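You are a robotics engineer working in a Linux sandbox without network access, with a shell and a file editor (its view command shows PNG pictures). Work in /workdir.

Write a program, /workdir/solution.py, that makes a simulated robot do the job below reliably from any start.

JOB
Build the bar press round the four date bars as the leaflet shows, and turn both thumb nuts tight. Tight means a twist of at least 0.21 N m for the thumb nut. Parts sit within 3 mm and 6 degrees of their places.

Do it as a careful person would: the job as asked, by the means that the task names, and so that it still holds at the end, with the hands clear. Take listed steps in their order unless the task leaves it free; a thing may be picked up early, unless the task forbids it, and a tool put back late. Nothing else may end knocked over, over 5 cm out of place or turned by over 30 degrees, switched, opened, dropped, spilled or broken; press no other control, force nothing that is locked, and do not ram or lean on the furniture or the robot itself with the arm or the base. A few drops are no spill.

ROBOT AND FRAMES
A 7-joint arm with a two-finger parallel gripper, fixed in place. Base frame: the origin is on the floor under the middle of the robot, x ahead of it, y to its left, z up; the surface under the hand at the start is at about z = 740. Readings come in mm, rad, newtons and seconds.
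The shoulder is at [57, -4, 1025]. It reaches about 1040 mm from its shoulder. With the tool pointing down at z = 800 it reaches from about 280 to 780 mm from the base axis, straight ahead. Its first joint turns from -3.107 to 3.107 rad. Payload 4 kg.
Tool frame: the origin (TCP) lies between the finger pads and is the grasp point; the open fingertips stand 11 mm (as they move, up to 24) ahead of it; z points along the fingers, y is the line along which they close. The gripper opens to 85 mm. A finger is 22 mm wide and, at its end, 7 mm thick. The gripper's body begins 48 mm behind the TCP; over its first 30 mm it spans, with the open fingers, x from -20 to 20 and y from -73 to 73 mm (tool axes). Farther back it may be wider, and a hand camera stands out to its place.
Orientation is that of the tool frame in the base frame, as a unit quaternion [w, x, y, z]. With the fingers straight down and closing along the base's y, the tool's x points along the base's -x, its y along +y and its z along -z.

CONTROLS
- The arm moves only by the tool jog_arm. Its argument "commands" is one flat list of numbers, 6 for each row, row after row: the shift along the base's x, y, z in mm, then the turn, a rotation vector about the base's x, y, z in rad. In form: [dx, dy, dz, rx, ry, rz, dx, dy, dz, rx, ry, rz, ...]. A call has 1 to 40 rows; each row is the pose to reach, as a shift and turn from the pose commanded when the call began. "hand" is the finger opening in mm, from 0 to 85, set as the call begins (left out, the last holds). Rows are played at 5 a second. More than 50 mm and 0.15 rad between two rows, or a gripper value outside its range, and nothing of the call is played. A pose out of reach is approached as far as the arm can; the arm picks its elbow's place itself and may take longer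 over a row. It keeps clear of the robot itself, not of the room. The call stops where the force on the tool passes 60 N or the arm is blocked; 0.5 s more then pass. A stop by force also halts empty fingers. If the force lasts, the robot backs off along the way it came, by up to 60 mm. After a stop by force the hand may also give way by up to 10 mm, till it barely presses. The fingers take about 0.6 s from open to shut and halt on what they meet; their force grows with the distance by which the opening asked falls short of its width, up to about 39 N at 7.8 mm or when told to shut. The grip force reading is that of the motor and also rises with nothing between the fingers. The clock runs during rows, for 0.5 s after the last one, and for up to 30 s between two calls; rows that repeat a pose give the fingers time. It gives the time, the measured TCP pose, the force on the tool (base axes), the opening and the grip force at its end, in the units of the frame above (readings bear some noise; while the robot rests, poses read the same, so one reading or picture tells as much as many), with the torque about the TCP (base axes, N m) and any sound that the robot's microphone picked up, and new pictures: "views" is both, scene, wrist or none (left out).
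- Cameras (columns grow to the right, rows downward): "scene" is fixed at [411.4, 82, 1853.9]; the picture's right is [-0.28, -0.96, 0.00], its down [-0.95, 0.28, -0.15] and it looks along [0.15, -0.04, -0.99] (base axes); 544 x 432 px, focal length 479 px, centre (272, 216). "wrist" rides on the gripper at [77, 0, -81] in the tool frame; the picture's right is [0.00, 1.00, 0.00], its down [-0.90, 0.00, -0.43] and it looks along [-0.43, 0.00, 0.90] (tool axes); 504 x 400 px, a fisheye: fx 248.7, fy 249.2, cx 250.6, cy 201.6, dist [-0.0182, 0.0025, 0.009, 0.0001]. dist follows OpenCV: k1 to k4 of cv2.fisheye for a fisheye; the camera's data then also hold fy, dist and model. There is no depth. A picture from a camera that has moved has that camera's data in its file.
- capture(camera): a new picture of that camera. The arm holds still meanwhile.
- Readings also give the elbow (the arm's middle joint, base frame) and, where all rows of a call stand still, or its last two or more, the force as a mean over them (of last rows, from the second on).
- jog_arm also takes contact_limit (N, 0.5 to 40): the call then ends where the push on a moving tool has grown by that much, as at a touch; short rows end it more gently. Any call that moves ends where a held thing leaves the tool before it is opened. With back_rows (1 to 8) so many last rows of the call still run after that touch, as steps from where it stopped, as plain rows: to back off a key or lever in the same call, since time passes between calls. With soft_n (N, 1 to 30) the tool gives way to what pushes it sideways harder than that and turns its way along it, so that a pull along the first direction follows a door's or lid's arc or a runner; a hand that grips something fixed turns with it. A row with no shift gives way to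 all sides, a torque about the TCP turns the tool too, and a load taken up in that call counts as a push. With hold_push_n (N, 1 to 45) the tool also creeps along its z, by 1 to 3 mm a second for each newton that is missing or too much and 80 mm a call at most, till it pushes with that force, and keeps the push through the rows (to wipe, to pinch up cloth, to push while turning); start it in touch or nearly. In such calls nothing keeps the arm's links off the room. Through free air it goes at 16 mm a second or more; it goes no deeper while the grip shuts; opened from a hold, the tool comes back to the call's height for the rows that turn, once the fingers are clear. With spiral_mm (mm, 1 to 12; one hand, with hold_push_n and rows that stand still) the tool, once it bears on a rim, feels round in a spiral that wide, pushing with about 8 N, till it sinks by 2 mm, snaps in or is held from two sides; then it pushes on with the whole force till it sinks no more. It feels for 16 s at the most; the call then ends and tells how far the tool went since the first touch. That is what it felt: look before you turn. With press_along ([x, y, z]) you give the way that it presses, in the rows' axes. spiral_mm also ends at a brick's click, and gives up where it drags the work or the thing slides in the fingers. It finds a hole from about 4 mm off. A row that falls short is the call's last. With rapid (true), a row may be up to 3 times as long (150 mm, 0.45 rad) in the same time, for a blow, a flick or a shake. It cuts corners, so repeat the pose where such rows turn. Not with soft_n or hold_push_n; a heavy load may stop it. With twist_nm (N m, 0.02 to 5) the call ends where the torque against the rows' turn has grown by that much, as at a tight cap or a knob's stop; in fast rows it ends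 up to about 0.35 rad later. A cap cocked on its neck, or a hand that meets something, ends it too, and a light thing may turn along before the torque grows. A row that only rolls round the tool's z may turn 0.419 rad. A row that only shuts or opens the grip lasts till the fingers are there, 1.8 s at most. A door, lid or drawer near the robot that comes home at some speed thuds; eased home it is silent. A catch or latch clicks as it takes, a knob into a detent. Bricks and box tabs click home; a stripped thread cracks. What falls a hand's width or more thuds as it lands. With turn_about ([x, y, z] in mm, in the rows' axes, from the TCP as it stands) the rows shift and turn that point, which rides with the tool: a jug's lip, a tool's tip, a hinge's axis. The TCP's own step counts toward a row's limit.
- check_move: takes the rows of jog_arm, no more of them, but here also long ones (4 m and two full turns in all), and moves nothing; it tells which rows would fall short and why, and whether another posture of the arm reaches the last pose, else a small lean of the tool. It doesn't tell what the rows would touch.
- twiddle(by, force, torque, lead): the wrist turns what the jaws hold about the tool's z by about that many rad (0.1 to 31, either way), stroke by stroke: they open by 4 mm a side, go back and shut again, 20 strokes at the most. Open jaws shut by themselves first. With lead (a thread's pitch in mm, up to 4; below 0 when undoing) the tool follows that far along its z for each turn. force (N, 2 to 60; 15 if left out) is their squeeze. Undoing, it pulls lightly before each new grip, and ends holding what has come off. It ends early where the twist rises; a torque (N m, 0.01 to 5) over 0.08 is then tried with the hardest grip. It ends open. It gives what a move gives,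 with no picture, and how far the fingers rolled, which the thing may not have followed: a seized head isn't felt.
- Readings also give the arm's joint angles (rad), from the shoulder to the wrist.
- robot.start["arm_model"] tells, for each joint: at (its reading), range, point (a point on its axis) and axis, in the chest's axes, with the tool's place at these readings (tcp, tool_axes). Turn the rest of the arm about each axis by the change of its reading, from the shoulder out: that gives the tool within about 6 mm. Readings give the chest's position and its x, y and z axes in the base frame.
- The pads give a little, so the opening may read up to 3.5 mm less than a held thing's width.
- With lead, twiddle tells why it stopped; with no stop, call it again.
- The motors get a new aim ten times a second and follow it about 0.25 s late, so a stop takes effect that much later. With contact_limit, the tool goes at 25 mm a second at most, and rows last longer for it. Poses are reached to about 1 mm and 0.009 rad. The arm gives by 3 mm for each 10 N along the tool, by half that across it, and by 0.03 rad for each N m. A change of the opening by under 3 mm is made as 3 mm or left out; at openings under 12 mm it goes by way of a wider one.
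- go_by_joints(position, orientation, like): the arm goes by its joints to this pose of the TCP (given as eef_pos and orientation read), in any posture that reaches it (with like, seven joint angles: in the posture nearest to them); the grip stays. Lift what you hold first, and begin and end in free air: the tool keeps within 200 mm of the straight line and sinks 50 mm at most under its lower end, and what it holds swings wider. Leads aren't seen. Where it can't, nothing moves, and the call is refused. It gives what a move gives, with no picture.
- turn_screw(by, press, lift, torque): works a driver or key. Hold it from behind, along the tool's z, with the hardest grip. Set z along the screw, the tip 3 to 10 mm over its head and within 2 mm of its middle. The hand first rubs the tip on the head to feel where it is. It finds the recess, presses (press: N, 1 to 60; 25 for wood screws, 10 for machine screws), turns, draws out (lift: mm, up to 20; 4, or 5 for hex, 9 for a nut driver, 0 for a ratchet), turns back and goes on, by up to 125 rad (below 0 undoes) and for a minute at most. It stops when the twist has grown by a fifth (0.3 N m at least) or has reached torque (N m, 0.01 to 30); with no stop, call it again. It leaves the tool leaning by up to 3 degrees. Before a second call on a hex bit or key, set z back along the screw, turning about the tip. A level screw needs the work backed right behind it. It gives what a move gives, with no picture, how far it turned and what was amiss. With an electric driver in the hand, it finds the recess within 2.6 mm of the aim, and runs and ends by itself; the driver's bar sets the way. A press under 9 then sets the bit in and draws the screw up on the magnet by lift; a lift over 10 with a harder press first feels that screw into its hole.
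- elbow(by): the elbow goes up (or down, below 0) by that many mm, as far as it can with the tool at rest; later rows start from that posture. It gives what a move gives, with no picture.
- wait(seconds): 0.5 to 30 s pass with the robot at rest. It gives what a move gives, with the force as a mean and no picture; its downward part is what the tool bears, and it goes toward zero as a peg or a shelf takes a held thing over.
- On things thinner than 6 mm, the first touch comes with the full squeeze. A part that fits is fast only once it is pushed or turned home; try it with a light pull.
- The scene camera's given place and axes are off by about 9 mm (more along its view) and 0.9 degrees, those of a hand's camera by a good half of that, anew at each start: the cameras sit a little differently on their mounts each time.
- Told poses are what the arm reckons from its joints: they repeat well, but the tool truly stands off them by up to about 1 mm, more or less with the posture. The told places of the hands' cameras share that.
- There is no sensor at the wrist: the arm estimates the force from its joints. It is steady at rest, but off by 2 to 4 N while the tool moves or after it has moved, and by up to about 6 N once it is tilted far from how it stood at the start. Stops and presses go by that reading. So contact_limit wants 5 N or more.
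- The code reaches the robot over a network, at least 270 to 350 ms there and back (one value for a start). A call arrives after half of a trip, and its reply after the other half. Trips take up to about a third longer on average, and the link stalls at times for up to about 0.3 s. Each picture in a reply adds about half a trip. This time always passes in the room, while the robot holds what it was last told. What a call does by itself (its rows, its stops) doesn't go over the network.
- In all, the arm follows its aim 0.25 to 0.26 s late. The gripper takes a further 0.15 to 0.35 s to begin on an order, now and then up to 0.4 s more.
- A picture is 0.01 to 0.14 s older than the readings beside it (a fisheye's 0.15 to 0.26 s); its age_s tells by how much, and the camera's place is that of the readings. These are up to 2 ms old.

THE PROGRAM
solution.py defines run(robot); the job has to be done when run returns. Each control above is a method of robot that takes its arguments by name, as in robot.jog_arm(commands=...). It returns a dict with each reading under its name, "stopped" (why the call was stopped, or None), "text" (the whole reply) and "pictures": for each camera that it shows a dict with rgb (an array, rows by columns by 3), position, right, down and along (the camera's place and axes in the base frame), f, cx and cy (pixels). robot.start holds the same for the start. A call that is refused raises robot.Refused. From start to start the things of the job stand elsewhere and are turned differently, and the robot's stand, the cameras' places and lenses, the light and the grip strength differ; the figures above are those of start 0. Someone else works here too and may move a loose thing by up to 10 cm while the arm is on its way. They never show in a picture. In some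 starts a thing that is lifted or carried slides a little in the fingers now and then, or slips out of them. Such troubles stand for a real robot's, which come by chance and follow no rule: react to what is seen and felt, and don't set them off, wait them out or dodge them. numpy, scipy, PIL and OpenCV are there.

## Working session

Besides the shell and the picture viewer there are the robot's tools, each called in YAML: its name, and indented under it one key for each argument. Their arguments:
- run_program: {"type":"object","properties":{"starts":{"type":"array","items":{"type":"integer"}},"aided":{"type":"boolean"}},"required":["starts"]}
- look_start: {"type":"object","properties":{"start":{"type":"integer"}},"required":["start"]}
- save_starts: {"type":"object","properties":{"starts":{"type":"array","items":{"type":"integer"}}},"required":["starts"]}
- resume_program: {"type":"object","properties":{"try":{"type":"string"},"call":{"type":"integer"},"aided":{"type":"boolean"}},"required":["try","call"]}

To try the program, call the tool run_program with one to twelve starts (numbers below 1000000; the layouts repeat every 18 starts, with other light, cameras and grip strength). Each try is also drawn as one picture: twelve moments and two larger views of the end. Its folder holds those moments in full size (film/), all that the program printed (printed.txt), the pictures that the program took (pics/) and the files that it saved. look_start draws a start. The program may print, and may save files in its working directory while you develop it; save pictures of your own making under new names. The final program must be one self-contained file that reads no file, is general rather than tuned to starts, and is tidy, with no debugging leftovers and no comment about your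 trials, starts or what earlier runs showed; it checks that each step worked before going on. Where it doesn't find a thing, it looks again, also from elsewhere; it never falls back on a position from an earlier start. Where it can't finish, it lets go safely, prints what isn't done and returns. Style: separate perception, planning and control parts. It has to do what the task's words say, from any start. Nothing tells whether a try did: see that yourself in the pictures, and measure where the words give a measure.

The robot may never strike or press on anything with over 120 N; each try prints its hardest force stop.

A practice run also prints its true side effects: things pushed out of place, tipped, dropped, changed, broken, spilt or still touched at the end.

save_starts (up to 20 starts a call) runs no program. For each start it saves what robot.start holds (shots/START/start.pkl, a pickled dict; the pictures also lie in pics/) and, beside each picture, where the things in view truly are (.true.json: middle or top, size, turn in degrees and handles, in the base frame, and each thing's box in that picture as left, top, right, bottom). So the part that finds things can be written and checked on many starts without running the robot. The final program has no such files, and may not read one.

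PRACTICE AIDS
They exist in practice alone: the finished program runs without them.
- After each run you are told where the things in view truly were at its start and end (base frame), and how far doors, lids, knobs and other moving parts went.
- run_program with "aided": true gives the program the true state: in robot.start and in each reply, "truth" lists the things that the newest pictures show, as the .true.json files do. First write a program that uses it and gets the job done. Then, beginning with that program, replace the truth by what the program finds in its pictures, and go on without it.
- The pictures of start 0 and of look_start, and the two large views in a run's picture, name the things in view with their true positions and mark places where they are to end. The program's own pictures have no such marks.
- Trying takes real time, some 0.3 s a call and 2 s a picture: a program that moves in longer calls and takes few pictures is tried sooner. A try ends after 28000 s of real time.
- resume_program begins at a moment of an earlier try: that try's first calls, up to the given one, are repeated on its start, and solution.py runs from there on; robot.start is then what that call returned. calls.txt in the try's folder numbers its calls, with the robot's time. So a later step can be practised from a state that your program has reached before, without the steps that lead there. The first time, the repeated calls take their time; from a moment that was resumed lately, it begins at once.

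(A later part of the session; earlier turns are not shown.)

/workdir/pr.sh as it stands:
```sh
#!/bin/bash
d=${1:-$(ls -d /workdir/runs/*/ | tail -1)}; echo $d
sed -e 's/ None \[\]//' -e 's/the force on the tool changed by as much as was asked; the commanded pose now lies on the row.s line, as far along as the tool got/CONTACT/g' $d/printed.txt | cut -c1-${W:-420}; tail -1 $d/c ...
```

resume_program:
  try: "runs/006_start3"
  call: 90
  aided: true

```text
start 3: the program ran to its end; ended at 368 s after 95 calls; force stops 0; side effects: none; picture: runs/007_start3/film.png
truly, at the start (base frame, mm): press base middle [471.0, 87.0, 791.0], turned -54.0 degrees; grooved wall middle [598.0, 350.0, 762.0], turned -94.0 degrees; grooved wall middle [638.0, 370.0, 762.0], turned 90.0 degrees; parting plate middle [508.0, 458.0, 764.0], turned -90.0 degrees; parting plate middle [508.0, 414.0, 764.0], turned -90.0 degrees; parting plate middle [508.0, 370.0, 764.0], turned -90.0 degrees; parting plate middle [508.0, 326.0, 764.0], turned -90.0 degrees; parting plate middle [508.0, 282.0, 764.0], turned -90.0 degrees; date bar middle [406.0, 436.0, 758.0], turned 97.0 degrees; pressing block middle [394.0, -164.0, 765.0], turned -86.0 degrees; date bar middle [437.0, 517.0, 750.0], turned 89.0 degrees; pressing block middle [361.0, -230.0, 765.0], turned 108.0 degrees; date bar middle [395.0, 342.0, 758.0], turned -90.0 degrees; pressing block middle [402.0, -280.0, 765.0], turned -86.0 degrees; date bar middle [395.0, 286.0, 758.0], turned -90.0 degrees; pressing block middle [406.0, -338.0, 765.0], turned -86.0 degrees
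truly, at the end (base frame, mm): press base middle [471.0, 87.0, 791.0], turned -54.0 degrees; grooved wall middle [510.0, 115.0, 765.0], turned 126.0 degrees; grooved wall middle [432.0, 59.0, 765.0], turned -55.0 degrees; parting plate middle [471.0, 87.0, 767.0], turned -55.0 degrees; parting plate middle [491.0, 58.0, 767.0], turned -55.0 degrees; parting plate middle [451.0, 116.0, 767.0], turned -54.0 degrees; parting plate middle [472.0, -2.0, 795.0], turned -56.0 degrees; parting plate middle [388.0, 111.0, 795.0], turned -56.0 degrees; date bar middle [406.0, 436.0, 758.0], turned 97.0 degrees; pressing block middle [394.0, -164.0, 765.0], turned -86.0 degrees; date bar middle [437.0, 517.0, 750.0], turned 89.0 degrees; pressing block middle [361.0, -230.0, 765.0], turned 108.0 degrees; date bar middle [395.0, 342.0, 758.0], turned -90.0 degrees; pressing block middle [402.0, -280.0, 765.0], turned -86.0 degrees; date bar middle [481.0, 73.0, 761.0], turned -54.0 degrees; pressing block middle [406.0, -338.0, 765.0], turned -86.0 degrees
.5 126.4 900. ] err [-2.3 -0.7 -3.8] [-0.1  0.  17.1] None [0.469, 0.335, 0.155, 1.997, -0.065, 0.808, 0.339] [-0.3, 0.1, -1.0] 15.9 0.0
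go [395.5 287.  900. ] err [ 0.   0.  -0.1] [-2.  6. -2.] None [0.871, 0.476, 0.241, 1.751, -0.14, 0.935, -0.574] [0.4, 0.3, -1.3] 44.7 0.0
go [395.5 287.  784. ] err [-0.1 -0.4 -0.2] [0. 0. 2.] None [0.841, 0.679, 0.204, 1.871, -0.223, 0.613, -0.497] [1.1, 1.0, -2.1] 44.7 0.1
grip 351.3 [395.5, 286.7, 784.0] [2. 0.] -179.89 F [1.11, 1.0, -2.16] T [-0.44, 0.26, 0.02] gap 30.0 0.1 None []
grip 352.7 [395.5, 286.6, 784.0] [2. 0.] -179.89 F [1.1, 0.91, -2.25] T [-0.44, 0.26, 0.02] gap 26.7 0.1 None []
grip 354.2 [395.5, 286.7, 784.2] [2. 0.] -179.89 F [1.09, 0.89, -2.19] T [-0.43, 0.27, 0.02] gap 25.5 4.8 None []
go [395.5 287.  900. ] err [0.1 0.3 0. ] [ 2. -2. -0.] None [0.883, 0.471, 0.255, 1.759, -0.147, 0.923, -0.564] [0.0, 1.3, -1.4] 25.5 5.5
go [481.3  73.6 900. ] err [ 0.01 -0.52 -0.7 ] [ 3.1 -3.2 -1.2] None [0.262, 0.443, 0.131, 1.803, -0.073, 0.897, 0.522] [0.3, 0.6, -0.9] 25.5 5.8
go [481.3  73.6 825. ] err [-0.09 -0.22  0.7 ] [-1.2  3.8  7. ] None [0.264, 0.574, 0.133, 1.881, -0.11, 0.696, 0.562] [0.1, 0.5, 0.3] 25.5 5.9
bar 362.9 [481.6, 73.5, 806.9] [-1.2  3.8] -144.0 F [-1.2, 0.1, 0.1] T [-0.09, -0.03, -0.03] gap 25.5 5.3 stopped in row 6: the force on the tool changed by as much as was asked; the commanded pose now lies on the row's line, as far along as the tool got ["stopped in row 6: the force on the tool changed by as much as was asked; the commanded pose now lies on the row's line, as far along as the tool got"]
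 363.9 [481.6, 73.5, 807.5] [-1.2  3.8] -144.0 F [-0.6, 0.4, -0.2] T [-0.17, -0.02, -0.03] gap 25.5 5.3 None []
grip 365.8 [481.7, 73.6, 807.7] [-1.2  3.8] -144.0 F [-0.64, 0.41, 0.09] T [-0.17, -0.04, -0.03] gap 34.5 0.1 None []
    [('date bar', [406.0, 436.0, 758.0], 97.0, 0, [27.0, 75.0, 20.0]), ('date bar', [437.0, 517.0, 750.0], 89.0, 0, [27.0, 75.0, 20.0]), ('date bar', [395.0, 342.0, 758.0], -90.0, 0, [27.0, 75.0, 20.0]), ('date bar', [481.0, 73.0, 761.0], -54.0, 0, [27.0, 75.0, 20.0])]
go [481.7  73.6 900. ] err [-0.4 -0.4  0.4] [0. 0. 0.] None [0.272, 0.445, 0.141, 1.796, -0.075, 0.909, 0.531] [-1.2, -0.5, -1.9] 34.5 0.1
    [('date bar', [406.0, 436.0, 758.0], 97.0, 0, [27.0, 75.0, 20.0]), ('date bar', [437.0, 517.0, 750.0], 89.0, 0, [27.0, 75.0, 20.0]), ('date bar', [395.0, 342.0, 758.0], -90.0, 0, [27.0, 75.0, 20.0]), ('date bar', [481.0, 73.0, 761.0], -54.0, 0, [27.0, 75.0, 20.0])]
```

```bash
cd /workdir; ./pr.sh | grep -v '^go' | head -70
```

```text
/workdir/runs/007_start3/
wall 1 0 0 133.0 [432.5, 59.5, 785.8] [0. 0.] 125.38 F [0.2, 0.5, 0.8] T [0.02, 0.24, -0.05] gap 15.9 41.8 stopped in row 6: CONTACT ["stopped in row 6: CONTACT"]
wall 1.7 0 0 137.4 [432.9, 58.8, 801.1] [0.9 1.8] 126.0 F [-1.8, 2.7, 0.0] T [-0.06, -0.15, -0.11] gap 15.9 41.8 stopped in row 2: CONTACT ["stopped in row 2: CONTACT"]
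wall 0 1.2 0 142.2 [433.8, 59.2, 795.3] [4.5 4.4] 125.38 F [1.4, -1.6, 1.0] T [-0.32, 0.02, 0.0] gap 15.9 41.8 stopped in row 5: CONTACT ["stopped in row 5: CONTACT"]
wall 0 2 0 147.3 [432.7, 60.0, 789.4] [-7.2 -0.8] 125.59 F [-1.5, -0.3, -0.6] T [-0.35, 0.07, -0.12] gap 15.9 41.6 stopped in row 6: CONTACT ["stopped in row 6: CONTACT"]
wall 0 0 1 152.7 [431.7, 60.3, 785.6] [-4.5 -8.9] 126.41 F [0.8, -2.4, -0.2] T [-0.25, 0.23, -0.48] gap 15.9 41.5 stopped in row 6: CONTACT ["stopped in row 6: CONTACT"]
wall 0 0 0 158.0 [432.5, 59.6, 785.8] [0.9 1.8] 125.49 F [0.3, 0.2, -1.2] T [-0.13, -0.07, -0.14] gap 15.9 42.0 stopped in row 6: CONTACT ["stopped in row 6: CONTACT"]
grip 159.7 [432.3, 59.6, 785.9] [0.9 1.8] 125.59 F [0.2, 0.22, -1.19] T [-0.08, -0.02, -0.16] gap 30.0 0.2
    [('grooved wall', [598.0, 350.0, 762.0], -94.0, 0, [190.0, 16.0, 28.0]), ('grooved wall', [432.0, 59.0, 765.0], -54.0, 0, [190.0, 16.0, 28.0])]
grip 172.1 [598.5, 350.8, 782.9] [-1.5 -1.4] -93.73 F [-0.28, 0.18, -0.62] T [0.01, -0.11, -0.15] gap 15.9 41.2
wall2 183.6 [510.2, 115.2, 785.6] [-0.9 -1.8] 125.49 F [0.1, 2.2, -1.6] T [-0.3, 0.3, -0.24] gap 15.9 41.4 stopped in row 6: CONTACT ["stopped in row 6: CONTACT"]
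grip 185.3 [510.3, 115.3, 785.6] [-0.9 -1.8] 125.59 F [0.06, 2.06, -1.15] T [-0.29, 0.28, -0.23] gap 30.0 0.1
    [('grooved wall', [510.0, 115.0, 765.0], 125.0, 0, [190.0, 16.0, 28.0]), ('grooved wall', [432.0, 59.0, 765.0], -54.0, 0, [190.0, 16.0, 28.0])]
grip 195.6 [507.9, 458.1, 790.3] [-2. -6.] -179.77 F [0.11, 1.76, -0.02] T [-0.33, 0.04, -0.13] gap 3.9 37.8
plate (0, 0) 205.4 [471.1, 87.5, 796.9] [1.9 0.6] -144.47 F [0.1, -0.2, 0.0] T [0.07, 0.09, -0.29] gap 3.9 38.0 stopped in row 10: CONTACT ["stopped in row 10: CONTACT"]
spiral 222.9 [471.3, 86.3, 796.5] [24.8  7.8] -145.31 F [-1.4, 2.1, 7.16] T [-0.15, -0.05, 0.07] gap 3.9 38.0 None ['the tool went since the first touch: [-0.4, -1.4, -0.4]']
grip 225.0 [471.1, 86.4, 796.5] [24.8  7.8] -145.31 F [-0.65, 0.42, -0.94] T [-0.21, -0.03, -0.13] gap 15.9 0.0
    [('parting plate', [470.0, 87.0, 767.0], -55.0, 0, [4.0, 88.0, 32.0]), ('parting plate', [508.0, 414.0, 764.0], -90.0, 0, [4.0, 88.0, 32.0]), ('parting plate', [508.0, 370.0, 764.0], -90.0, 0, [4.0, 88.0, 32.0]), ('parting plate', [508.0, 326.0, 764.0], -90.0, 0, [4.0, 88.0, 32.0]), ('parting plate', [508.0, 282.0, 764.0], -90.0, 0, [4.0, 88.0, 32.0])]
grip 235.3 [508.8, 414.9, 790.8] [6. 0.] 180.0 F [-0.95, 0.15, -0.85] T [-0.02, -0.17, -0.31] gap 3.9 37.7
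plate (1, 0) 245.1 [492.5, 58.9, 793.7] [0. 0.] -144.36 F [0.0, 1.2, 1.5] T [-0.32, 0.19, -0.08] gap 3.9 38.3 stopped in row 10: CONTACT ["stopped in row 10: CONTACT"]
grip 246.7 [492.5, 58.9, 793.7] [0. 0.] -144.36 F [0.05, 1.3, 1.37] T [-0.34, 0.19, -0.11] gap 15.9 0.0
    [('parting plate', [470.0, 87.0, 767.0], -55.0, 0, [4.0, 88.0, 32.0]), ('parting plate', [491.0, 58.0, 767.0], -54.0, 0, [4.0, 88.0, 32.0]), ('parting plate', [508.0, 370.0, 764.0], -90.0, 0, [4.0, 88.0, 32.0]), ('parting plate', [508.0, 326.0, 764.0], -90.0, 0, [4.0, 88.0, 32.0]), ('parting plate', [508.0, 282.0, 764.0], -90.0, 0, [4.0, 88.0, 32.0])]
grip 257.0 [508.3, 370.7, 790.1] [-2. -8.] -180.0 F [0.19, 0.98, -0.92] T [-0.1, 0.08, -0.13] gap 3.9 37.8
plate (0, 1) 266.3 [451.9, 117.2, 793.2] [ 0.6 -1.9] -144.72 F [-0.1, 1.0, 1.2] T [-0.02, 0.14, -0.11] gap 3.9 37.8 stopped in row 10: CONTACT ["stopped in row 10: CONTACT"]
grip 268.0 [451.9, 117.2, 793.2] [ 0.6 -1.9] -144.72 F [0.09, 1.12, 0.47] T [-0.03, 0.16, -0.13] gap 15.9 0.0
    [('parting plate', [470.0, 87.0, 767.0], -55.0, 0, [4.0, 88.0, 32.0]), ('parting plate', [491.0, 58.0, 767.0], -55.0, 0, [4.0, 88.0, 32.0]), ('parting plate', [451.0, 117.0, 767.0], -55.0, 0, [4.0, 88.0, 32.0]), ('parting plate', [508.0, 326.0, 764.0], -90.0, 0, [4.0, 88.0, 32.0]), ('parting plate', [508.0, 282.0, 764.0], -90.0, 0, [4.0, 88.0, 32.0])]
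grip 278.1 [534.9, 326.8, 790.2] [-2. -6.] -179.66 F [-0.54, 1.57, 0.27] T [-0.49, 0.03, 0.09] gap 3.9 37.3
plate (0, 0) 286.3 [491.6, 16.5, 821.3] [0. 0.] -144.47 F [-0.8, 0.7, 0.2] T [-0.27, 0.0, 0.03] gap 3.9 38.4 stopped in row 4: CONTACT ["stopped in row 4: CONTACT"]
spiral 303.7 [492.3, 12.4, 821.1] [ -5.3 -10. ] -145.56 F [-0.57, 0.92, 7.29] T [-0.24, 0.07, -0.18] gap 3.9 37.9 None ['the tool went since the first touch: [0.3, -3.9, 0.1]']
grip 305.8 [492.2, 12.5, 821.3] [ -5.3 -10. ] -145.56 F [0.28, 0.47, -0.15] T [-0.03, 0.15, -0.21] gap 15.9 0.2
    [('parting plate', [471.0, 87.0, 767.0], -55.0, 0, [4.0, 88.0, 32.0]), ('parting plate', [491.0, 58.0, 767.0], -55.0, 0, [4.0, 88.0, 32.0]), ('parting plate', [451.0, 116.0, 767.0], -54.0, 0, [4.0, 88.0, 32.0]), ('parting plate', [470.0, -3.0, 795.0], -56.0, 1, [4.0, 88.0, 32.0]), ('parting plate', [508.0, 282.0, 764.0], -90.0, 0, [4.0, 88.0, 32.0])]
grip 315.8 [534.0, 282.3, 790.0] [4. 0.] -179.77 F [-0.52, 0.92, -0.02] T [-0.25, 0.02, -0.04] gap 3.9 37.9
plate (0, 0) 323.4 [409.7, 129.4, 820.6] [1.3 2.5] -144.36 F [-0.9, 0.2, -0.7] T [-0.22, 0.11, -0.14] gap 3.9 37.7 stopped in row 3: CONTACT ["stopped in row 3: CONTACT"]
spiral 340.9 [409.4, 126.2, 821.0] [-2.1 -6.9] -145.7 F [-0.21, 0.61, 7.55] T [-0.4, -0.04, -0.14] gap 3.9 37.5 None ['the tool went since the first touch: [-0.4, -3.4, 0.1]']
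grip 343.1 [409.5, 126.4, 821.0] [-2.1 -6.9] -145.7 F [-0.54, -0.36, -0.27] T [-0.12, 0.0, -0.27] gap 15.9 0.1
    [('parting plate', [471.0, 87.0, 767.0], -55.0, 0, [4.0, 88.0, 32.0]), ('parting plate', [491.0, 58.0, 767.0], -55.0, 0, [4.0, 88.0, 32.0]), ('parting plate', [451.0, 116.0, 767.0], -54.0, 0, [4.0, 88.0, 32.0]), ('parting plate', [472.0, -2.0, 795.0], -56.0, 0, [4.0, 88.0, 32.0]), ('parting plate', [388.0, 111.0, 795.0], -56.0, 0, [4.0, 88.0, 32.0])]
grip 351.3 [395.5, 286.7, 784.0] [2. 0.] -179.89 F [1.11, 1.0, -2.16] T [-0.44, 0.26, 0.02] gap 30.0 0.1
grip 352.7 [395.5, 286.6, 784.0] [2. 0.] -179.89 F [1.1, 0.91, -2.25] T [-0.44, 0.26, 0.02] gap 26.7 0.1
grip 354.2 [395.5, 286.7, 784.2] [2. 0.] -179.89 F [1.09, 0.89, -2.19] T [-0.43, 0.27, 0.02] gap 25.5 4.8
bar 362.9 [481.6, 73.5, 806.9] [-1.2  3.8] -144.0 F [-1.2, 0.1, 0.1] T [-0.09, -0.03, -0.03] gap 25.5 5.3 stopped in row 6: CONTACT ["stopped in row 6: CONTACT"]
 363.9 [481.6, 73.5, 807.5] [-1.2  3.8] -144.0 F [-0.6, 0.4, -0.2] T [-0.17, -0.02, -0.03] gap 25.5 5.3
grip 365.8 [481.7, 73.6, 807.7] [-1.2  3.8] -144.0 F [-0.64, 0.41, 0.09] T [-0.17, -0.04, -0.03] gap 34.5 0.1
    [('date bar', [406.0, 436.0, 758.0], 97.0, 0, [27.0, 75.0, 20.0]), ('date bar', [437.0, 517.0, 750.0], 89.0, 0, [27.0, 75.0, 20.0]), ('date bar', [395.0, 342.0, 758.0], -90.0, 0, [27.0, 75.0, 20.0]), ('date bar', [481.0, 73.0, 761.0], -54.0, 0, [27.0, 75.0, 20.0])]
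    [('date bar', [406.0, 436.0, 758.0], 97.0, 0, [27.0, 75.0, 20.0]), ('date bar', [437.0, 517.0, 750.0], 89.0, 0, [27.0, 75.0, 20.0]), ('date bar', [395.0, 342.0, 758.0], -90.0, 0, [27.0, 75.0, 20.0]), ('date bar', [481.0, 73.0, 761.0], -54.0, 0, [27.0, 75.0, 20.0])]
185 367.8 s jog_arm
```

```bash
cd /workdir; ls; ls dev runs tmp | head -100; cat dev/explib.py; cat dev/dv.py
```

```text
dev
mont.py
pics
pr.sh
runs
shots
solution.py
start0
tmp
dev:
c1.py
c2.py
c3.py
c4.py
c5.py
c6.py
c7.py
c8.py
cal3.pkl
cal4.pkl
cal5.pkl
cal6.pkl
dims.py
dv.py
e1.py
e2.py
e3.py
explib.py

runs:
002_start5
003_start0
004_start4
004_start5
004_start6
005_start3
006_start3
007_start3

tmp:
a.png
b.png
m0.png
m1.png
import numpy as np, json, pickle, time, cv2
from scipy.spatial.transform import Rotation as Rot
np.set_printoptions(suppress=True,linewidth=200)
def rv(v): return cv2.Rodrigues(np.asarray(v,float))[0]
def quat_R(q): return Rot.from_quat([q[1],q[2],q[3],q[0]]).as_matrix()
DOWN=np.diag([-1.,1.,-1.])
def down(yaw,pitch=0,roll=0): return Rot.from_euler('ZYX',[yaw,pitch,roll],degrees=True).as_matrix()@DOWN
def split(R):
    z=R[:,2]; ax=np.cross([0,0,-1.],z); s=np.linalg.norm(ax); t=ax/s*np.arctan2(s,-z[2]) if s>1e-9 else np.zeros(3)
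    Y=rv(t).T@R@DOWN; return t,np.arctan2(Y[1,0],Y[0,0])
def wrap(a): return (a+np.pi)%(2*np.pi)-np.pi
LOG=[]
class Arm:
    def __init__(s,robot):
        s.r=robot; s.psi=np.pi+robot.start['joint angles'][6]+np.arctan2(robot.start['eef_pos'][1],robot.start['eef_pos'][0]); s.take(robot.start)
    def take(s,r):
        s.last=r; s.p=np.array(r['eef_pos'],float); s.R=quat_R(r['orientation']); LOG.append(r); s.psi+=wrap(split(s.R)[1]-s.psi); return r
    def go(s,p,R=None,step=45,hold=2,quiet=False,**kw):
        R=s.R if R is None else R; p=np.array(p,float)
        t0,_=split(s.R); t1,y1=split(R); mid=np.pi+np.arctan2(p[1],p[0]-60); y1=mid+wrap(y1-mid); y0=s.psi
        if abs(wrap(y1-y0))<.2: y1=y0+wrap(y1-y0)
        if abs(y1-y0)>2.6:
            s.go((s.p+p)/2,rv((t0+t1)/2)@down(np.degrees(y0+np.sign(y1-y0)*2.)),step,0,True); return s.go(p,R,step,hold,quiet,**kw)
        d=p-s.p
        n=int(max(1,np.ceil(np.linalg.norm(d)/step),np.ceil((abs(y1-y0)+np.linalg.norm(t1-t0))/0.14)))
        rows=[list(d*k/n)+list(Rot.from_matrix(rv(t0+(t1-t0)*k/n)@down(np.degrees(y0+(y1-y0)*k/n))@s.R.T).as_rotvec()) for k in range(1,n+1)]
        rows+= [rows[-1]]*hold
        s.psi=y1
        r=s.take(s.r.jog_arm(commands=[float(x) for r in rows for x in r],**kw))
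        if not quiet: print('go',np.round(p,1),'err',np.round(s.p-p,2),np.round(Rot.from_matrix(s.R@R.T).as_rotvec()*1000,1),r['stopped'],r['joint angles'],r['force'],r['finger_gap'],r['finger_force'])
        return r
    def look(s,target,yaw,dist,tilt=0,**kw):
        """camera's axis through target; tilt is the camera's angle from vertical"""
        R=down(yaw,25.5-tilt); along=R@[-.431,0,.902]; C=np.array(target)-along*dist
        return s.go(C-R@[77,0,-81],R,views='wrist',**kw)
def say(r,tag=''):
    t=[l for l in r['text'].split('\n') if not l.startswith(('time_s','eef_pos','orientation','force','mean force','torque','finger_','joint','elbow','chest'))]
    R=quat_R(r['orientation']); tl,y=split(R)
    print(tag,r['time_s'],r['eef_pos'],np.round(tl*1000,1)[:2],round(np.degrees(y),2),'F',r.get('mean force',r['force']),'T',r['torque'],'gap',r['finger_gap'],r['finger_force'],r['stopped'],t)
def rel(a,d,rot=(0,0,0),n=1,hold=0,tag='',**kw):
    rows=[[float(x)*k/n for x in list(d)+list(rot)] for k in range(1,n+1)]; rows+=[rows[-1]]*hold
    r=a.take(a.r.jog_arm(commands=[x for r in rows for x in r],**kw)); say(r,tag); return r
def grip(a,w,**kw): return rel(a,(0,0,0),hand=w,tag='grip',hold=kw.pop('hold',0),**kw)
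"""offline helpers"""
import numpy as np, cv2, pickle, json
from scipy.spatial.transform import Rotation as Rot
from scipy.optimize import least_squares
def T_(R=np.eye(3),p=(0,0,0)):
    T=np.eye(4); T[:3,:3]=R; T[:3,3]=p; return T
def inv(T): return T_(T[:3,:3].T,-T[:3,:3].T@T[:3,3])
def ap(T,P): return np.asarray(P,float)@T[:3,:3].T+T[:3,3]
def rv(v): return cv2.Rodrigues(np.asarray(v,float))[0]
def se3(x): return T_(rv(x[3:6]),x[:3])
def flat(x,y,z,yaw): return T_(rv([0,0,yaw]),(x,y,z))
def qR(q): return Rot.from_quat([q[1],q[2],q[3],q[0]]).as_matrix()
def camT(p):
    R=np.column_stack([p['right'],p['down'],p['along']]); u,_,vt=np.linalg.svd(R); return T_(u@vt,p['position'])
class V:
    def __init__(s,r):
        p=r['pictures']['wrist']; s.p=p; s.rgb=p['rgb']; s.r=r
        s.cam=camT(p); s.tool=T_(qR(r['orientation']),r['eef_pos']); s.gap=r['finger_gap']
        s.lab=cv2.GaussianBlur(cv2.cvtColor(s.rgb.astype(np.float32)/255,cv2.COLOR_RGB2Lab),(0,0),0.6)
    def proj(s,Pc):
        p=s.p; r=np.hypot(Pc[...,0],Pc[...,1])+1e-12; th=np.arctan2(r,Pc[...,2]); k=p['dist']; t2=th*th
        d=th*(1+t2*(k[0]+t2*(k[1]+t2*(k[2]+t2*k[3]))))/r
        return np.stack([p['f']*d*Pc[...,0]+p['cx'],p['fy']*d*Pc[...,1]+p['cy']],-1)
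    def ray(s,uv):
        p=s.p; uv=np.asarray(uv,float); x=(uv[...,0]-p['cx'])/p['f']; y=(uv[...,1]-p['cy'])/p['fy']; d=np.hypot(x,y)+1e-12; th=d.copy(); k=p['dist']
        for _ in range(8):
            t2=th*th; th=d/(1+t2*(k[0]+t2*(k[1]+t2*(k[2]+t2*k[3]))))
        return np.stack([np.sin(th)*x/d,np.sin(th)*y/d,np.cos(th)],-1)
def load(path):
    L=pickle.load(open(path,'rb')); vs=[V(r) for r in L if 'wrist' in r.get('pictures',{})]
    Ms=[inv(v.tool)@v.cam for v in vs]
    M=T_(Rot.from_matrix([m[:3,:3] for m in Ms]).mean().as_matrix(),np.mean([m[:3,3] for m in Ms],0))
    for v in vs: v.tool0=v.tool; v.tool=v.cam@inv(M)
    return vs,M,L
def seg(a,b,step):
    a=np.array(a,float); b=np.array(b,float); L=np.linalg.norm(b-a); n=max(1,int(round(L/step)))
    t=(np.arange(n)+.5)/n; return a+t[:,None]*(b-a), np.tile((b-a)/L,(n,1))
def match(v,Pc,Tc,rad,w=(1,1,1),minstr=1.0):
    uv=v.proj(Pc); t=v.proj(Pc+Tc*.2)-uv; t/=np.linalg.norm(t,axis=1,keepdims=True)+1e-12; n=np.stack([-t[:,1],t[:,0]],1)
    s=np.arange(-rad-1,rad+1.01,.5); prof=0
    for o in (-1.5,0,1.5):
        q=(uv[:,None]+s[None,:,None]*n[:,None]+o*t[:,None]).astype(np.float32)
        prof=prof+cv2.remap(v.lab,q[...,0],q[...,1],cv2.INTER_LINEAR,borderMode=cv2.BORDER_REPLICATE)/3
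    g=np.linalg.norm((prof[:,2:]-prof[:,:-2])*np.array(w),axis=2); s=s[1:-1]
    pk=(g[:,1:-1]>=g[:,:-2])&(g[:,1:-1]>g[:,2:])
    sc=np.where(pk,g[:,1:-1]*np.exp(-.5*(s[1:-1]/(rad*.8))**2),0); i=sc.argmax(1)+1; a=np.arange(len(i))
    l,c,r=g[a,i-1],g[a,i],g[a,i+1]; off=s[i]+.25*(l-r)/np.minimum(l-2*c+r,-1e-6)
    ok=(sc.max(1)>minstr)&(uv[:,0]>4)&(uv[:,0]<499)&(uv[:,1]>4)&(uv[:,1]<395)&(np.hypot(uv[:,0]-250.6,uv[:,1]-201.6)<255)
    return uv+off[:,None]*n,n,ok,c
def show(v,pts=(),scale=3,crop=None,cols=((255,0,255),(0,255,0),(0,255,255),(255,255,0))):
    x0,y0,x1,y1=crop or (0,0,v.rgb.shape[1],v.rgb.shape[0])
    im=cv2.resize(v.rgb[y0:y1,x0:x1],None,fx=scale,fy=scale,interpolation=cv2.INTER_CUBIC)
    for P,c in zip(pts,cols):
        for u in P:
            if np.all(np.abs(u)<1e4): cv2.circle(im,(int(((u[0]-x0+.5)*scale-.5)*16),int(((u[1]-y0+.5)*scale-.5)*16)),14,c,-1,cv2.LINE_AA,4)
    return im
def save(ims,path,cols=2):
    if not isinstance(ims,list): ims=[ims]; cols=1
    h=max(i.shape[0] for i in ims); w=max(i.shape[1] for i in ims); rows=(len(ims)+cols-1)//cols
    W=np.zeros((rows*h,cols*w,3),np.uint8)
    for k,i in enumerate(ims): W[(k//cols)*h:(k//cols)*h+i.shape[0],(k%cols)*w:(k%cols)*w+i.shape[1]]=i
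    cv2.imwrite(path,W[...,::-1])
def calib(vs,M,b,verbose=True,freesize=True):
    x=np.r_[np.zeros(6),b['centre'][0],b['centre'][1],750,np.radians(b['yaw']),1,1]
    c=[(125,62.5,0),(-125,62.5,0),(-125,-62.5,0),(125,-62.5,0)]
    S=[seg(c[i],c[(i+1)%4],4) for i in range(4)]; P=np.vstack([s[0] for s in S]); D=np.vstack([s[1] for s in S])
    def tc(x,v): return inv(v.tool@M@se3(x[:6]))@flat(*x[6:10])
    for rad in (14,10,6,3,2,2):
        ms=[]
        for v in vs:
            T=tc(x,v); m,n,ok,st=match(v,ap(T,P*[x[10],x[11],1]),D@T[:3,:3].T,rad,w=(.1,1,1) if rad>2 else (.3,1,1))
            ok&=v.proj(ap(T,P))[:,1]<225
            ms.append((m[ok],n[ok],P[ok]))
        def res(x,each=False):
            r=[((v.proj(ap(tc(x,v),Q*[x[10],x[11],1]))-m)*n).sum(1) for v,(m,n,Q) in zip(vs,ms)]
            if each: return r
            return np.concatenate(r+[x[:3]/10,x[3:6]/.02,(x[10:]-1)/(.01 if freesize and rad<3 else 1e-5)])
        x=least_squares(res,x,loss='cauchy',f_scale=max(.4,rad/4),x_scale=[1,1,1,.005,.005,.005,1,1,1,.005,.005,.005]).x
    if verbose:
        print('mount d',np.round(x[:3],2),np.round(np.degrees(x[3:6]),2),'abs',np.round((M@se3(x[:6]))[:3,3],2),'base',np.round(x[6:9],2),np.round(np.degrees(x[9]),2),b['centre'],b['yaw'],'size',x[10]*250,x[11]*125)
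        print(' resid',[ (len(r),round(float(np.median(np.abs(r))),2)) for r in res(x,True) if len(r)])
    return M@se3(x[:6]),flat(*x[6:10])
def ortho(v,M,F,xr,yr,res=.2,grid=10):
    """picture of the plane z=0 of frame F"""
    xs=np.arange(xr[0],xr[1],res); ys=np.arange(yr[1],yr[0],-res); X,Y=np.meshgrid(xs,ys)
    uv=v.proj(ap(inv(v.tool@M)@F,np.stack([X,Y,0*X],-1))).astype(np.float32)
    im=cv2.remap(v.rgb,uv[...,0],uv[...,1],cv2.INTER_CUBIC)
    if grid:
        for x in range(int(np.ceil(xr[0]/grid))*grid,int(xr[1]),grid):
            for y in range(int(np.ceil(yr[0]/grid))*grid,int(yr[1]),grid):
                cv2.circle(im,(int(round((x-xr[0])/res)),int(round((yr[1]-y)/res))),2 if x and y else 3,(0,0,255) if x%50 and y%50 else (255,0,255),-1)
    return im
```

```bash
cd /workdir; cat dev/dims.py; cat dev/e3.py; cat mont.py; cat pr.sh
```

```text
from dv import *
import sys
np.set_printoptions(suppress=True,linewidth=200)
E=np.eye(3)
def lin(v,gam=2.2):
    v.lin=cv2.GaussianBlur((v.rgb.astype(np.float32)/255)**gam,(0,0),.5)
def match2(v,Pc,Tc,rad):
    uv=v.proj(Pc); t=v.proj(Pc+Tc*.2)-uv; t/=np.linalg.norm(t,axis=1,keepdims=True)+1e-12; n=np.stack([-t[:,1],t[:,0]],1)
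    m,n,ok,c=match(v,Pc,Tc,rad,w=(1,1.5,1.5))
    s=np.arange(-2,2.01,.25); prof=0
    for o in (-1,0,1):
        q=(m[:,None]+s[None,:,None]*n[:,None]+o*t[:,None]).astype(np.float32)
        prof=prof+cv2.remap(v.lin,q[...,0],q[...,1],cv2.INTER_LINEAR)/3
    g=np.linalg.norm(prof[:,4:]-prof[:,:-4],axis=2); s=s[2:-2]; i=np.clip(g.argmax(1),1,len(s)-2); a=np.arange(len(i))
    l,cc,r=g[a,i-1],g[a,i],g[a,i+1]; off=s[i]+np.clip(.125*(l-r)/np.minimum(l-2*cc+r,-1e-9),-.25,.25)
    return m+off[:,None]*n,n,ok&(abs(off)<1.2),c
class S:
    def __init__(s): s.P=[];s.D=[];s.N1=[];s.N2=[];s.sm=[];s.boxes=[]
    def line(s,a,b,n1,n2,n,sm=False):
        a=np.array(a,float);b=np.array(b,float); t=(np.arange(n)+.5)/n*.9+.05
        s.P+=list(a+t[:,None]*(b-a)); s.D+=[(b-a)/np.linalg.norm(b-a)]*n; s.N1+=[n1]*n; s.N2+=[n2]*n; s.sm+=[sm]*n
    def box(s,lo,hi,ns,bottom=True,vert=True):
        s.boxes.append((np.array(lo,float),np.array(hi,float)))
        for ax in range(3):
            o=[a for a in range(3) if a!=ax]
            if ax==2 and not vert: continue
            for i in (0,1):
                for j in (0,1):
                    if ax<2 and j==0 and not bottom: continue
                    a=np.array(lo,float); a[o[0]]=(lo,hi)[i][o[0]]; a[o[1]]=(lo,hi)[j][o[1]]; b=a.copy(); b[ax]=hi[ax]
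                    s.line(a,b,E[o[0]]*(2*i-1),E[o[1]]*(2*j-1),ns[ax])
    def ring(s,c,r,n,up=1,hole=False):
        for t in np.arange(n)*2*np.pi/n:
            e=np.array([np.cos(t),np.sin(t),0]); s.P.append(np.array(c)+r*e); s.D.append(np.array([-e[1],e[0],0])); s.N1.append(E[2]*up); s.N2.append(E[2]*up if hole else e); s.sm.append(False)
    def side(s,c,r,z0,z1,k=4,n=48):
        for t in np.arange(n)*2*np.pi/n:
            e=lambda t:np.array([np.cos(t),np.sin(t),0]); a=np.array([c[0],c[1],0])+r*e(t)
            s.line(a+[0,0,z0],a+[0,0,z1],e(t-np.pi/n),e(t+np.pi/n),k,True)
    def done(s):
        for k in ('P','D','N1','N2','sm'): setattr(s,k,np.array(getattr(s,k)))
        return s
    def vis(s,C):
        d=C-s.P; f1=(d*s.N1).sum(1)>0; f2=(d*s.N2).sum(1)>0; ok=np.where(s.sm,f1^f2,f1|f2)
        for lo,hi in s.boxes:
            t0=(lo+.3-s.P)/d; t1=(hi-.3-s.P)/d; ok&=~((np.maximum(np.minimum(t0,t1).max(1),0)<np.maximum(t0,t1).min(1)))
        return ok
def fit(vs,M,T0,make,d0,name,rads=(8,5,3,2,2),flatfix=True,pic=None,ymax=225):
    keys=list(d0); x=np.r_[np.zeros(6),[d0[k] for k in keys],np.zeros(3*len(vs))]; x0=x.copy(); nd=len(keys)
    mk=lambda x:make(**dict(zip(keys,x[6:6+nd])))
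    def tc(x,i): return T_(rv(x[6+nd+3*i:9+nd+3*i]))@inv(vs[i].tool@M)@T0@se3(x[:6])
    cache={}
    for rad in rads:
        sh=mk(x); ms=[]
        for i,v in enumerate(vs):
            T=tc(x,i); k=np.nonzero(sh.vis(inv(T)[:3,3]))[0]; m,n,ok,c=match2(v,ap(T,sh.P[k]),sh.D[k]@T[:3,:3].T,rad)
            ok&=(m[:,1]<ymax)|((abs(m[:,0]-251)<65)&(m[:,1]<320)); ms.append((k[ok],m[ok],n[ok]))
        def res(x):
            key=tuple(x[6:6+nd])
            if key not in cache: cache[key]=mk(x).P
            P=cache[key]
            return np.concatenate([((vs[i].proj(ap(tc(x,i),P[k]))-m)*n).sum(1) for i,(k,m,n) in enumerate(ms)]+[x[6+nd:]/.002,(x[6:6+nd]-x0[6:6+nd])/(3 if rad<6 else .1),x[2:5]/([.01,1e-5,1e-5] if flatfix else [5,.1,.1])])
        x=least_squares(res,x,loss='cauchy',f_scale=max(.4,rad/4),x_scale=np.r_[1,1,1,.01,.01,.01,np.ones(nd),np.ones(3*len(vs))*.002],max_nfev=15).x
    T=T0@se3(x[:6]); print(name,T[:3,3].round(2),np.degrees(Rot.from_matrix(T[:3,:3]).as_euler('zyx')).round(2),dict(zip(keys,x[6:6+nd].round(2).tolist())),'med',np.median(abs(res(x))).round(2))
    if pic is not None:
        sh=mk(x)
        for i in range(min(3,len(vs))):
            T=tc(x,i); uv=vs[i].proj(ap(T,sh.P[sh.vis(inv(T)[:3,3])])); c=np.clip(uv.mean(0).astype(int),[60,45],[444,355]); pic.append(show(vs[i],[uv],4,(c[0]-60,c[1]-45,c[0]+60,c[1]+45)))
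    return T0@se3(x[:6])
def wall(L,W,H,hx,hd,p,gw,gd):
    s=S(); s.boxes.append((np.array([-L/2,-W/2,0]),np.array([L/2,W/2-gd,H])))
    s.line((-L/2,-W/2,H),(L/2,-W/2,H),E[2],-E[1],40)
    xs=[-L/2]+[k*p+e*gw/2 for k in range(-2,3) for e in (-1,1)]+[L/2]
    for a,b in zip(xs[::2],xs[1::2]): s.line((a,W/2,H),(b,W/2,H),E[2],E[1],6)
    for a,b in zip(xs[1:-1:2],xs[2::2]):
        s.line((a+1,W/2-gd,H),(b-1,W/2-gd,H),E[2],E[2],2)
        for x in (a,b): s.line((x,W/2-gd+1,H),(x,W/2-1,H),E[2],E[2],2)
    for e in (-1,1): s.line((e*L/2,-W/2,H),(e*L/2,W/2,H),E[2],e*E[0],5); s.ring((e*hx,0,H),hd/2,12,hole=True)
    return s.done()
def beam(L,W,H,hx,hd):
    s=S(); s.box((-L/2,-W/2,0),(L/2,W/2,H),(40,8,3),bottom=False)
    for e in (-1,1): s.ring((e*hx,0,H),hd/2,16,hole=True)
    return s.done()
def block(L,W,h,l,w,H):
    s=S(); s.box((-L/2,-W/2,0),(L/2,W/2,h),(20,8,2)); s.box((-l/2,-w/2,h),(l/2,w/2,H),(14,6,6),bottom=False); return s.done()
def disc(D,H,d):
    s=S(); s.ring((0,0,H),D/2,36); s.ring((0,0,0),D/2,36,-1); s.side((0,0),D/2,0,H,3); s.ring((0,0,H),d/2,16,hole=True); return s.done()
def box(L,W,H):
    s=S(); s.box((-L/2,-W/2,0),(L/2,W/2,H),(20,6,4),bottom=False); return s.done()
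def base(L,W,H,px,py,pd,ph,sx,sd,sh,sd2):
    s=S(); s.box((-L/2,-W/2,0),(L/2,W/2,H),(40,20,1),bottom=False,vert=False)
    for e in (-1,1):
        s.side((e*sx,0),sd/2,H,H+50,10); s.side((e*sx,0),sd2/2,H+65,sh,8); s.ring((e*sx,0,sh),sd2/2,16)
        for f in (-1,1): s.side((e*px,f*py),pd/2,H,H+9,3); s.ring((e*px,f*py,H+ph),pd/2*.8,10)
    return s.done()
if __name__=='__main__':
    vs,M,L=load('../runs/005_start3/log.pkl')
    for v in vs: v.tool=v.tool0; lin(v)
    M2,B=pickle.load(open('cal3.pkl','rb')); pic=[]
    pk=lambda *i:[vs[k] for k in i]
    fit(pk(14,11,15,1,3,4,5,9,10,12,13,16,17),M2,B@T_(p=(0,0,-10.4)),base,dict(L=250,W=125,H=10,px=85,py=48,pd=6,ph=12,sx=110,sd=8,sh=102,sd2=8),'base',rads=(3,2,2))
    fit(pk(18,19,20,21,22,23,27),M2,flat(638,370,748,np.pi/2),wall,dict(L=190,W=16,H=28,hx=85,hd=6.6,p=35,gw=5,gd=5),'wall',rads=(4,3,2,2))
    fit(pk(34,37,38,39,40,41),M2,flat(586,-240,748,np.radians(94)),beam,dict(L=246,W=28,H=12,hx=110,hd=10),'beam',rads=(10,8,5,3,2,2),pic=pic)
    fit(pk(30,31,32,36),M2,flat(394,-164,748,np.radians(4)),block,dict(L=78,W=29,h=10,l=44,w=16,H=34),'block',pic=pic,rads=(4,3,2,2))
    fit(pk(31,32,33,30,35,36),M2,flat(436,-231,748,0),disc,dict(D=30,H=12,d=8),'nut',pic=pic)
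    fit(pk(31,32,33,30,34,35,36),M2,flat(503,-209,748,0),disc,dict(D=21,H=12,d=9),'spacer',pic=pic)
    save(pic,'../tmp/a.png',3)
TH=-54.4; c,s=np.cos(np.radians(TH)),np.sin(np.radians(TH))
def B(x,y,z): return np.array([471.1+c*x-s*y,87.85+s*x+c*y,z])
def show(a,name):
    print('   ',[(t['name'],t['centre'],t['yaw'],t['tilt'],t['size']) for t in a.last['truth'] if name in t['name']])
def pick(a,p,yaw,w,shut=0):
    a.go((a.p[0],a.p[1],900),quiet=True); a.go((p[0],p[1],900),down(yaw),hand=w,quiet=True); a.go((p[0],p[1],p[2]+50),down(yaw),views='wrist',quiet=True); a.go(p,down(yaw))
    grip(a,shut,hold=2,views='wrist'); a.go((p[0],p[1],900),quiet=True)
def run(robot):
    a=Arm(robot)
    # wall tolerance
    for dx,dy,dyaw in ((1,0,0),(1.7,0,0),(0,1.2,0),(0,2,0),(0,0,1),(0,0,0)):
        a.go((a.p[0],a.p[1],802),quiet=True); a.go(B(dx,-48+dy,802),down(180+TH+dyaw))
        rel(a,(0,0,-20),n=6,contact_limit=8,tag=f'wall {dx} {dy} {dyaw}')
    grip(a,30,hold=1,views='wrist'); show(a,'wall')
    pick(a,(598.4,350.8,783),-94.2,34)
    a.go(B(0,48,900),down(180+TH),quiet=True); a.go(B(0,48,802),down(180+TH),views='wrist')
    rel(a,(0,0,-20),n=6,contact_limit=8,tag='wall2'); grip(a,30,hold=1,views='wrist'); show(a,'wall')
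    for k,(y,x,off,e) in enumerate(((458.7,0,0,(0,0)),(414.7,35,0,(1,0)),(370.7,-35,0,(0,1)),(326.7,70,26,(0,0)),(282.7,-70,26,(0,0)))):
        pick(a,(508.4+off,y,790),180,20)
        a.go(B(x,-off,900),down(TH-90),quiet=True); a.go(B(x+e[0],-off+e[1],826),down(TH-90),views='wrist')
        r=rel(a,(0,0,-38),n=10,contact_limit=6,tag=f'plate {e}')
        if a.p[2]>796:
            r=rel(a,(0,0,0),hold=5,hold_push_n=8,spiral_mm=3,tag='spiral')
        grip(a,16,hold=1,views='wrist'); show(a,'plate')
    a.go((a.p[0],a.p[1],900),views='both')
    a.go((395.5,287,900),down(180),hand=45); a.go((395.5,287,784),down(180))
    for w in (30,27,24): grip(a,w,hold=2)
    a.go((395.5,287,900),views='wrist')
    a.go(B(17.5,0,900),down(TH-90)); a.go(B(17.5,0,825),down(TH-90),views='wrist')
    rel(a,(0,0,-25),n=6,contact_limit=6,tag='bar'); rel(a,(0,0,1)); grip(a,34,hold=2,views='wrist'); show(a,'date')
    a.go((a.p[0],a.p[1],900),views='both'); show(a,'date')
    pickle.dump(LOG,open('log.pkl','wb'))
import sys
from PIL import Image, ImageDraw
def mont(files,out,cols=2,scale=1.6):
    ims=[Image.open(f).convert('RGB') for f in files]
    w=int(max(i.width for i in ims)*scale); h=int(max(i.height for i in ims)*scale)
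    rows=(len(ims)+cols-1)//cols
    W=Image.new('RGB',(w*cols,h*rows))
    for k,(im,f) in enumerate(zip(ims,files)):
        im=im.resize((int(im.width*scale),int(im.height*scale)),Image.LANCZOS)
        ImageDraw.Draw(im).text((3,3),f.split('/')[-1],fill=(255,255,0))
        W.paste(im,((k%cols)*w,(k//cols)*h))
    W.save(out)
if __name__=='__main__':
    mont(sys.argv[4:],sys.argv[1],int(sys.argv[2]),float(sys.argv[3]))
#!/bin/bash
d=${1:-$(ls -d /workdir/runs/*/ | tail -1)}; echo $d
sed -e 's/ None \[\]//' -e 's/the force on the tool changed by as much as was asked; the commanded pose now lies on the row.s line, as far along as the tool got/CONTACT/g' $d/printed.txt | cut -c1-${W:-420}; tail -1 $d/calls.txt
```

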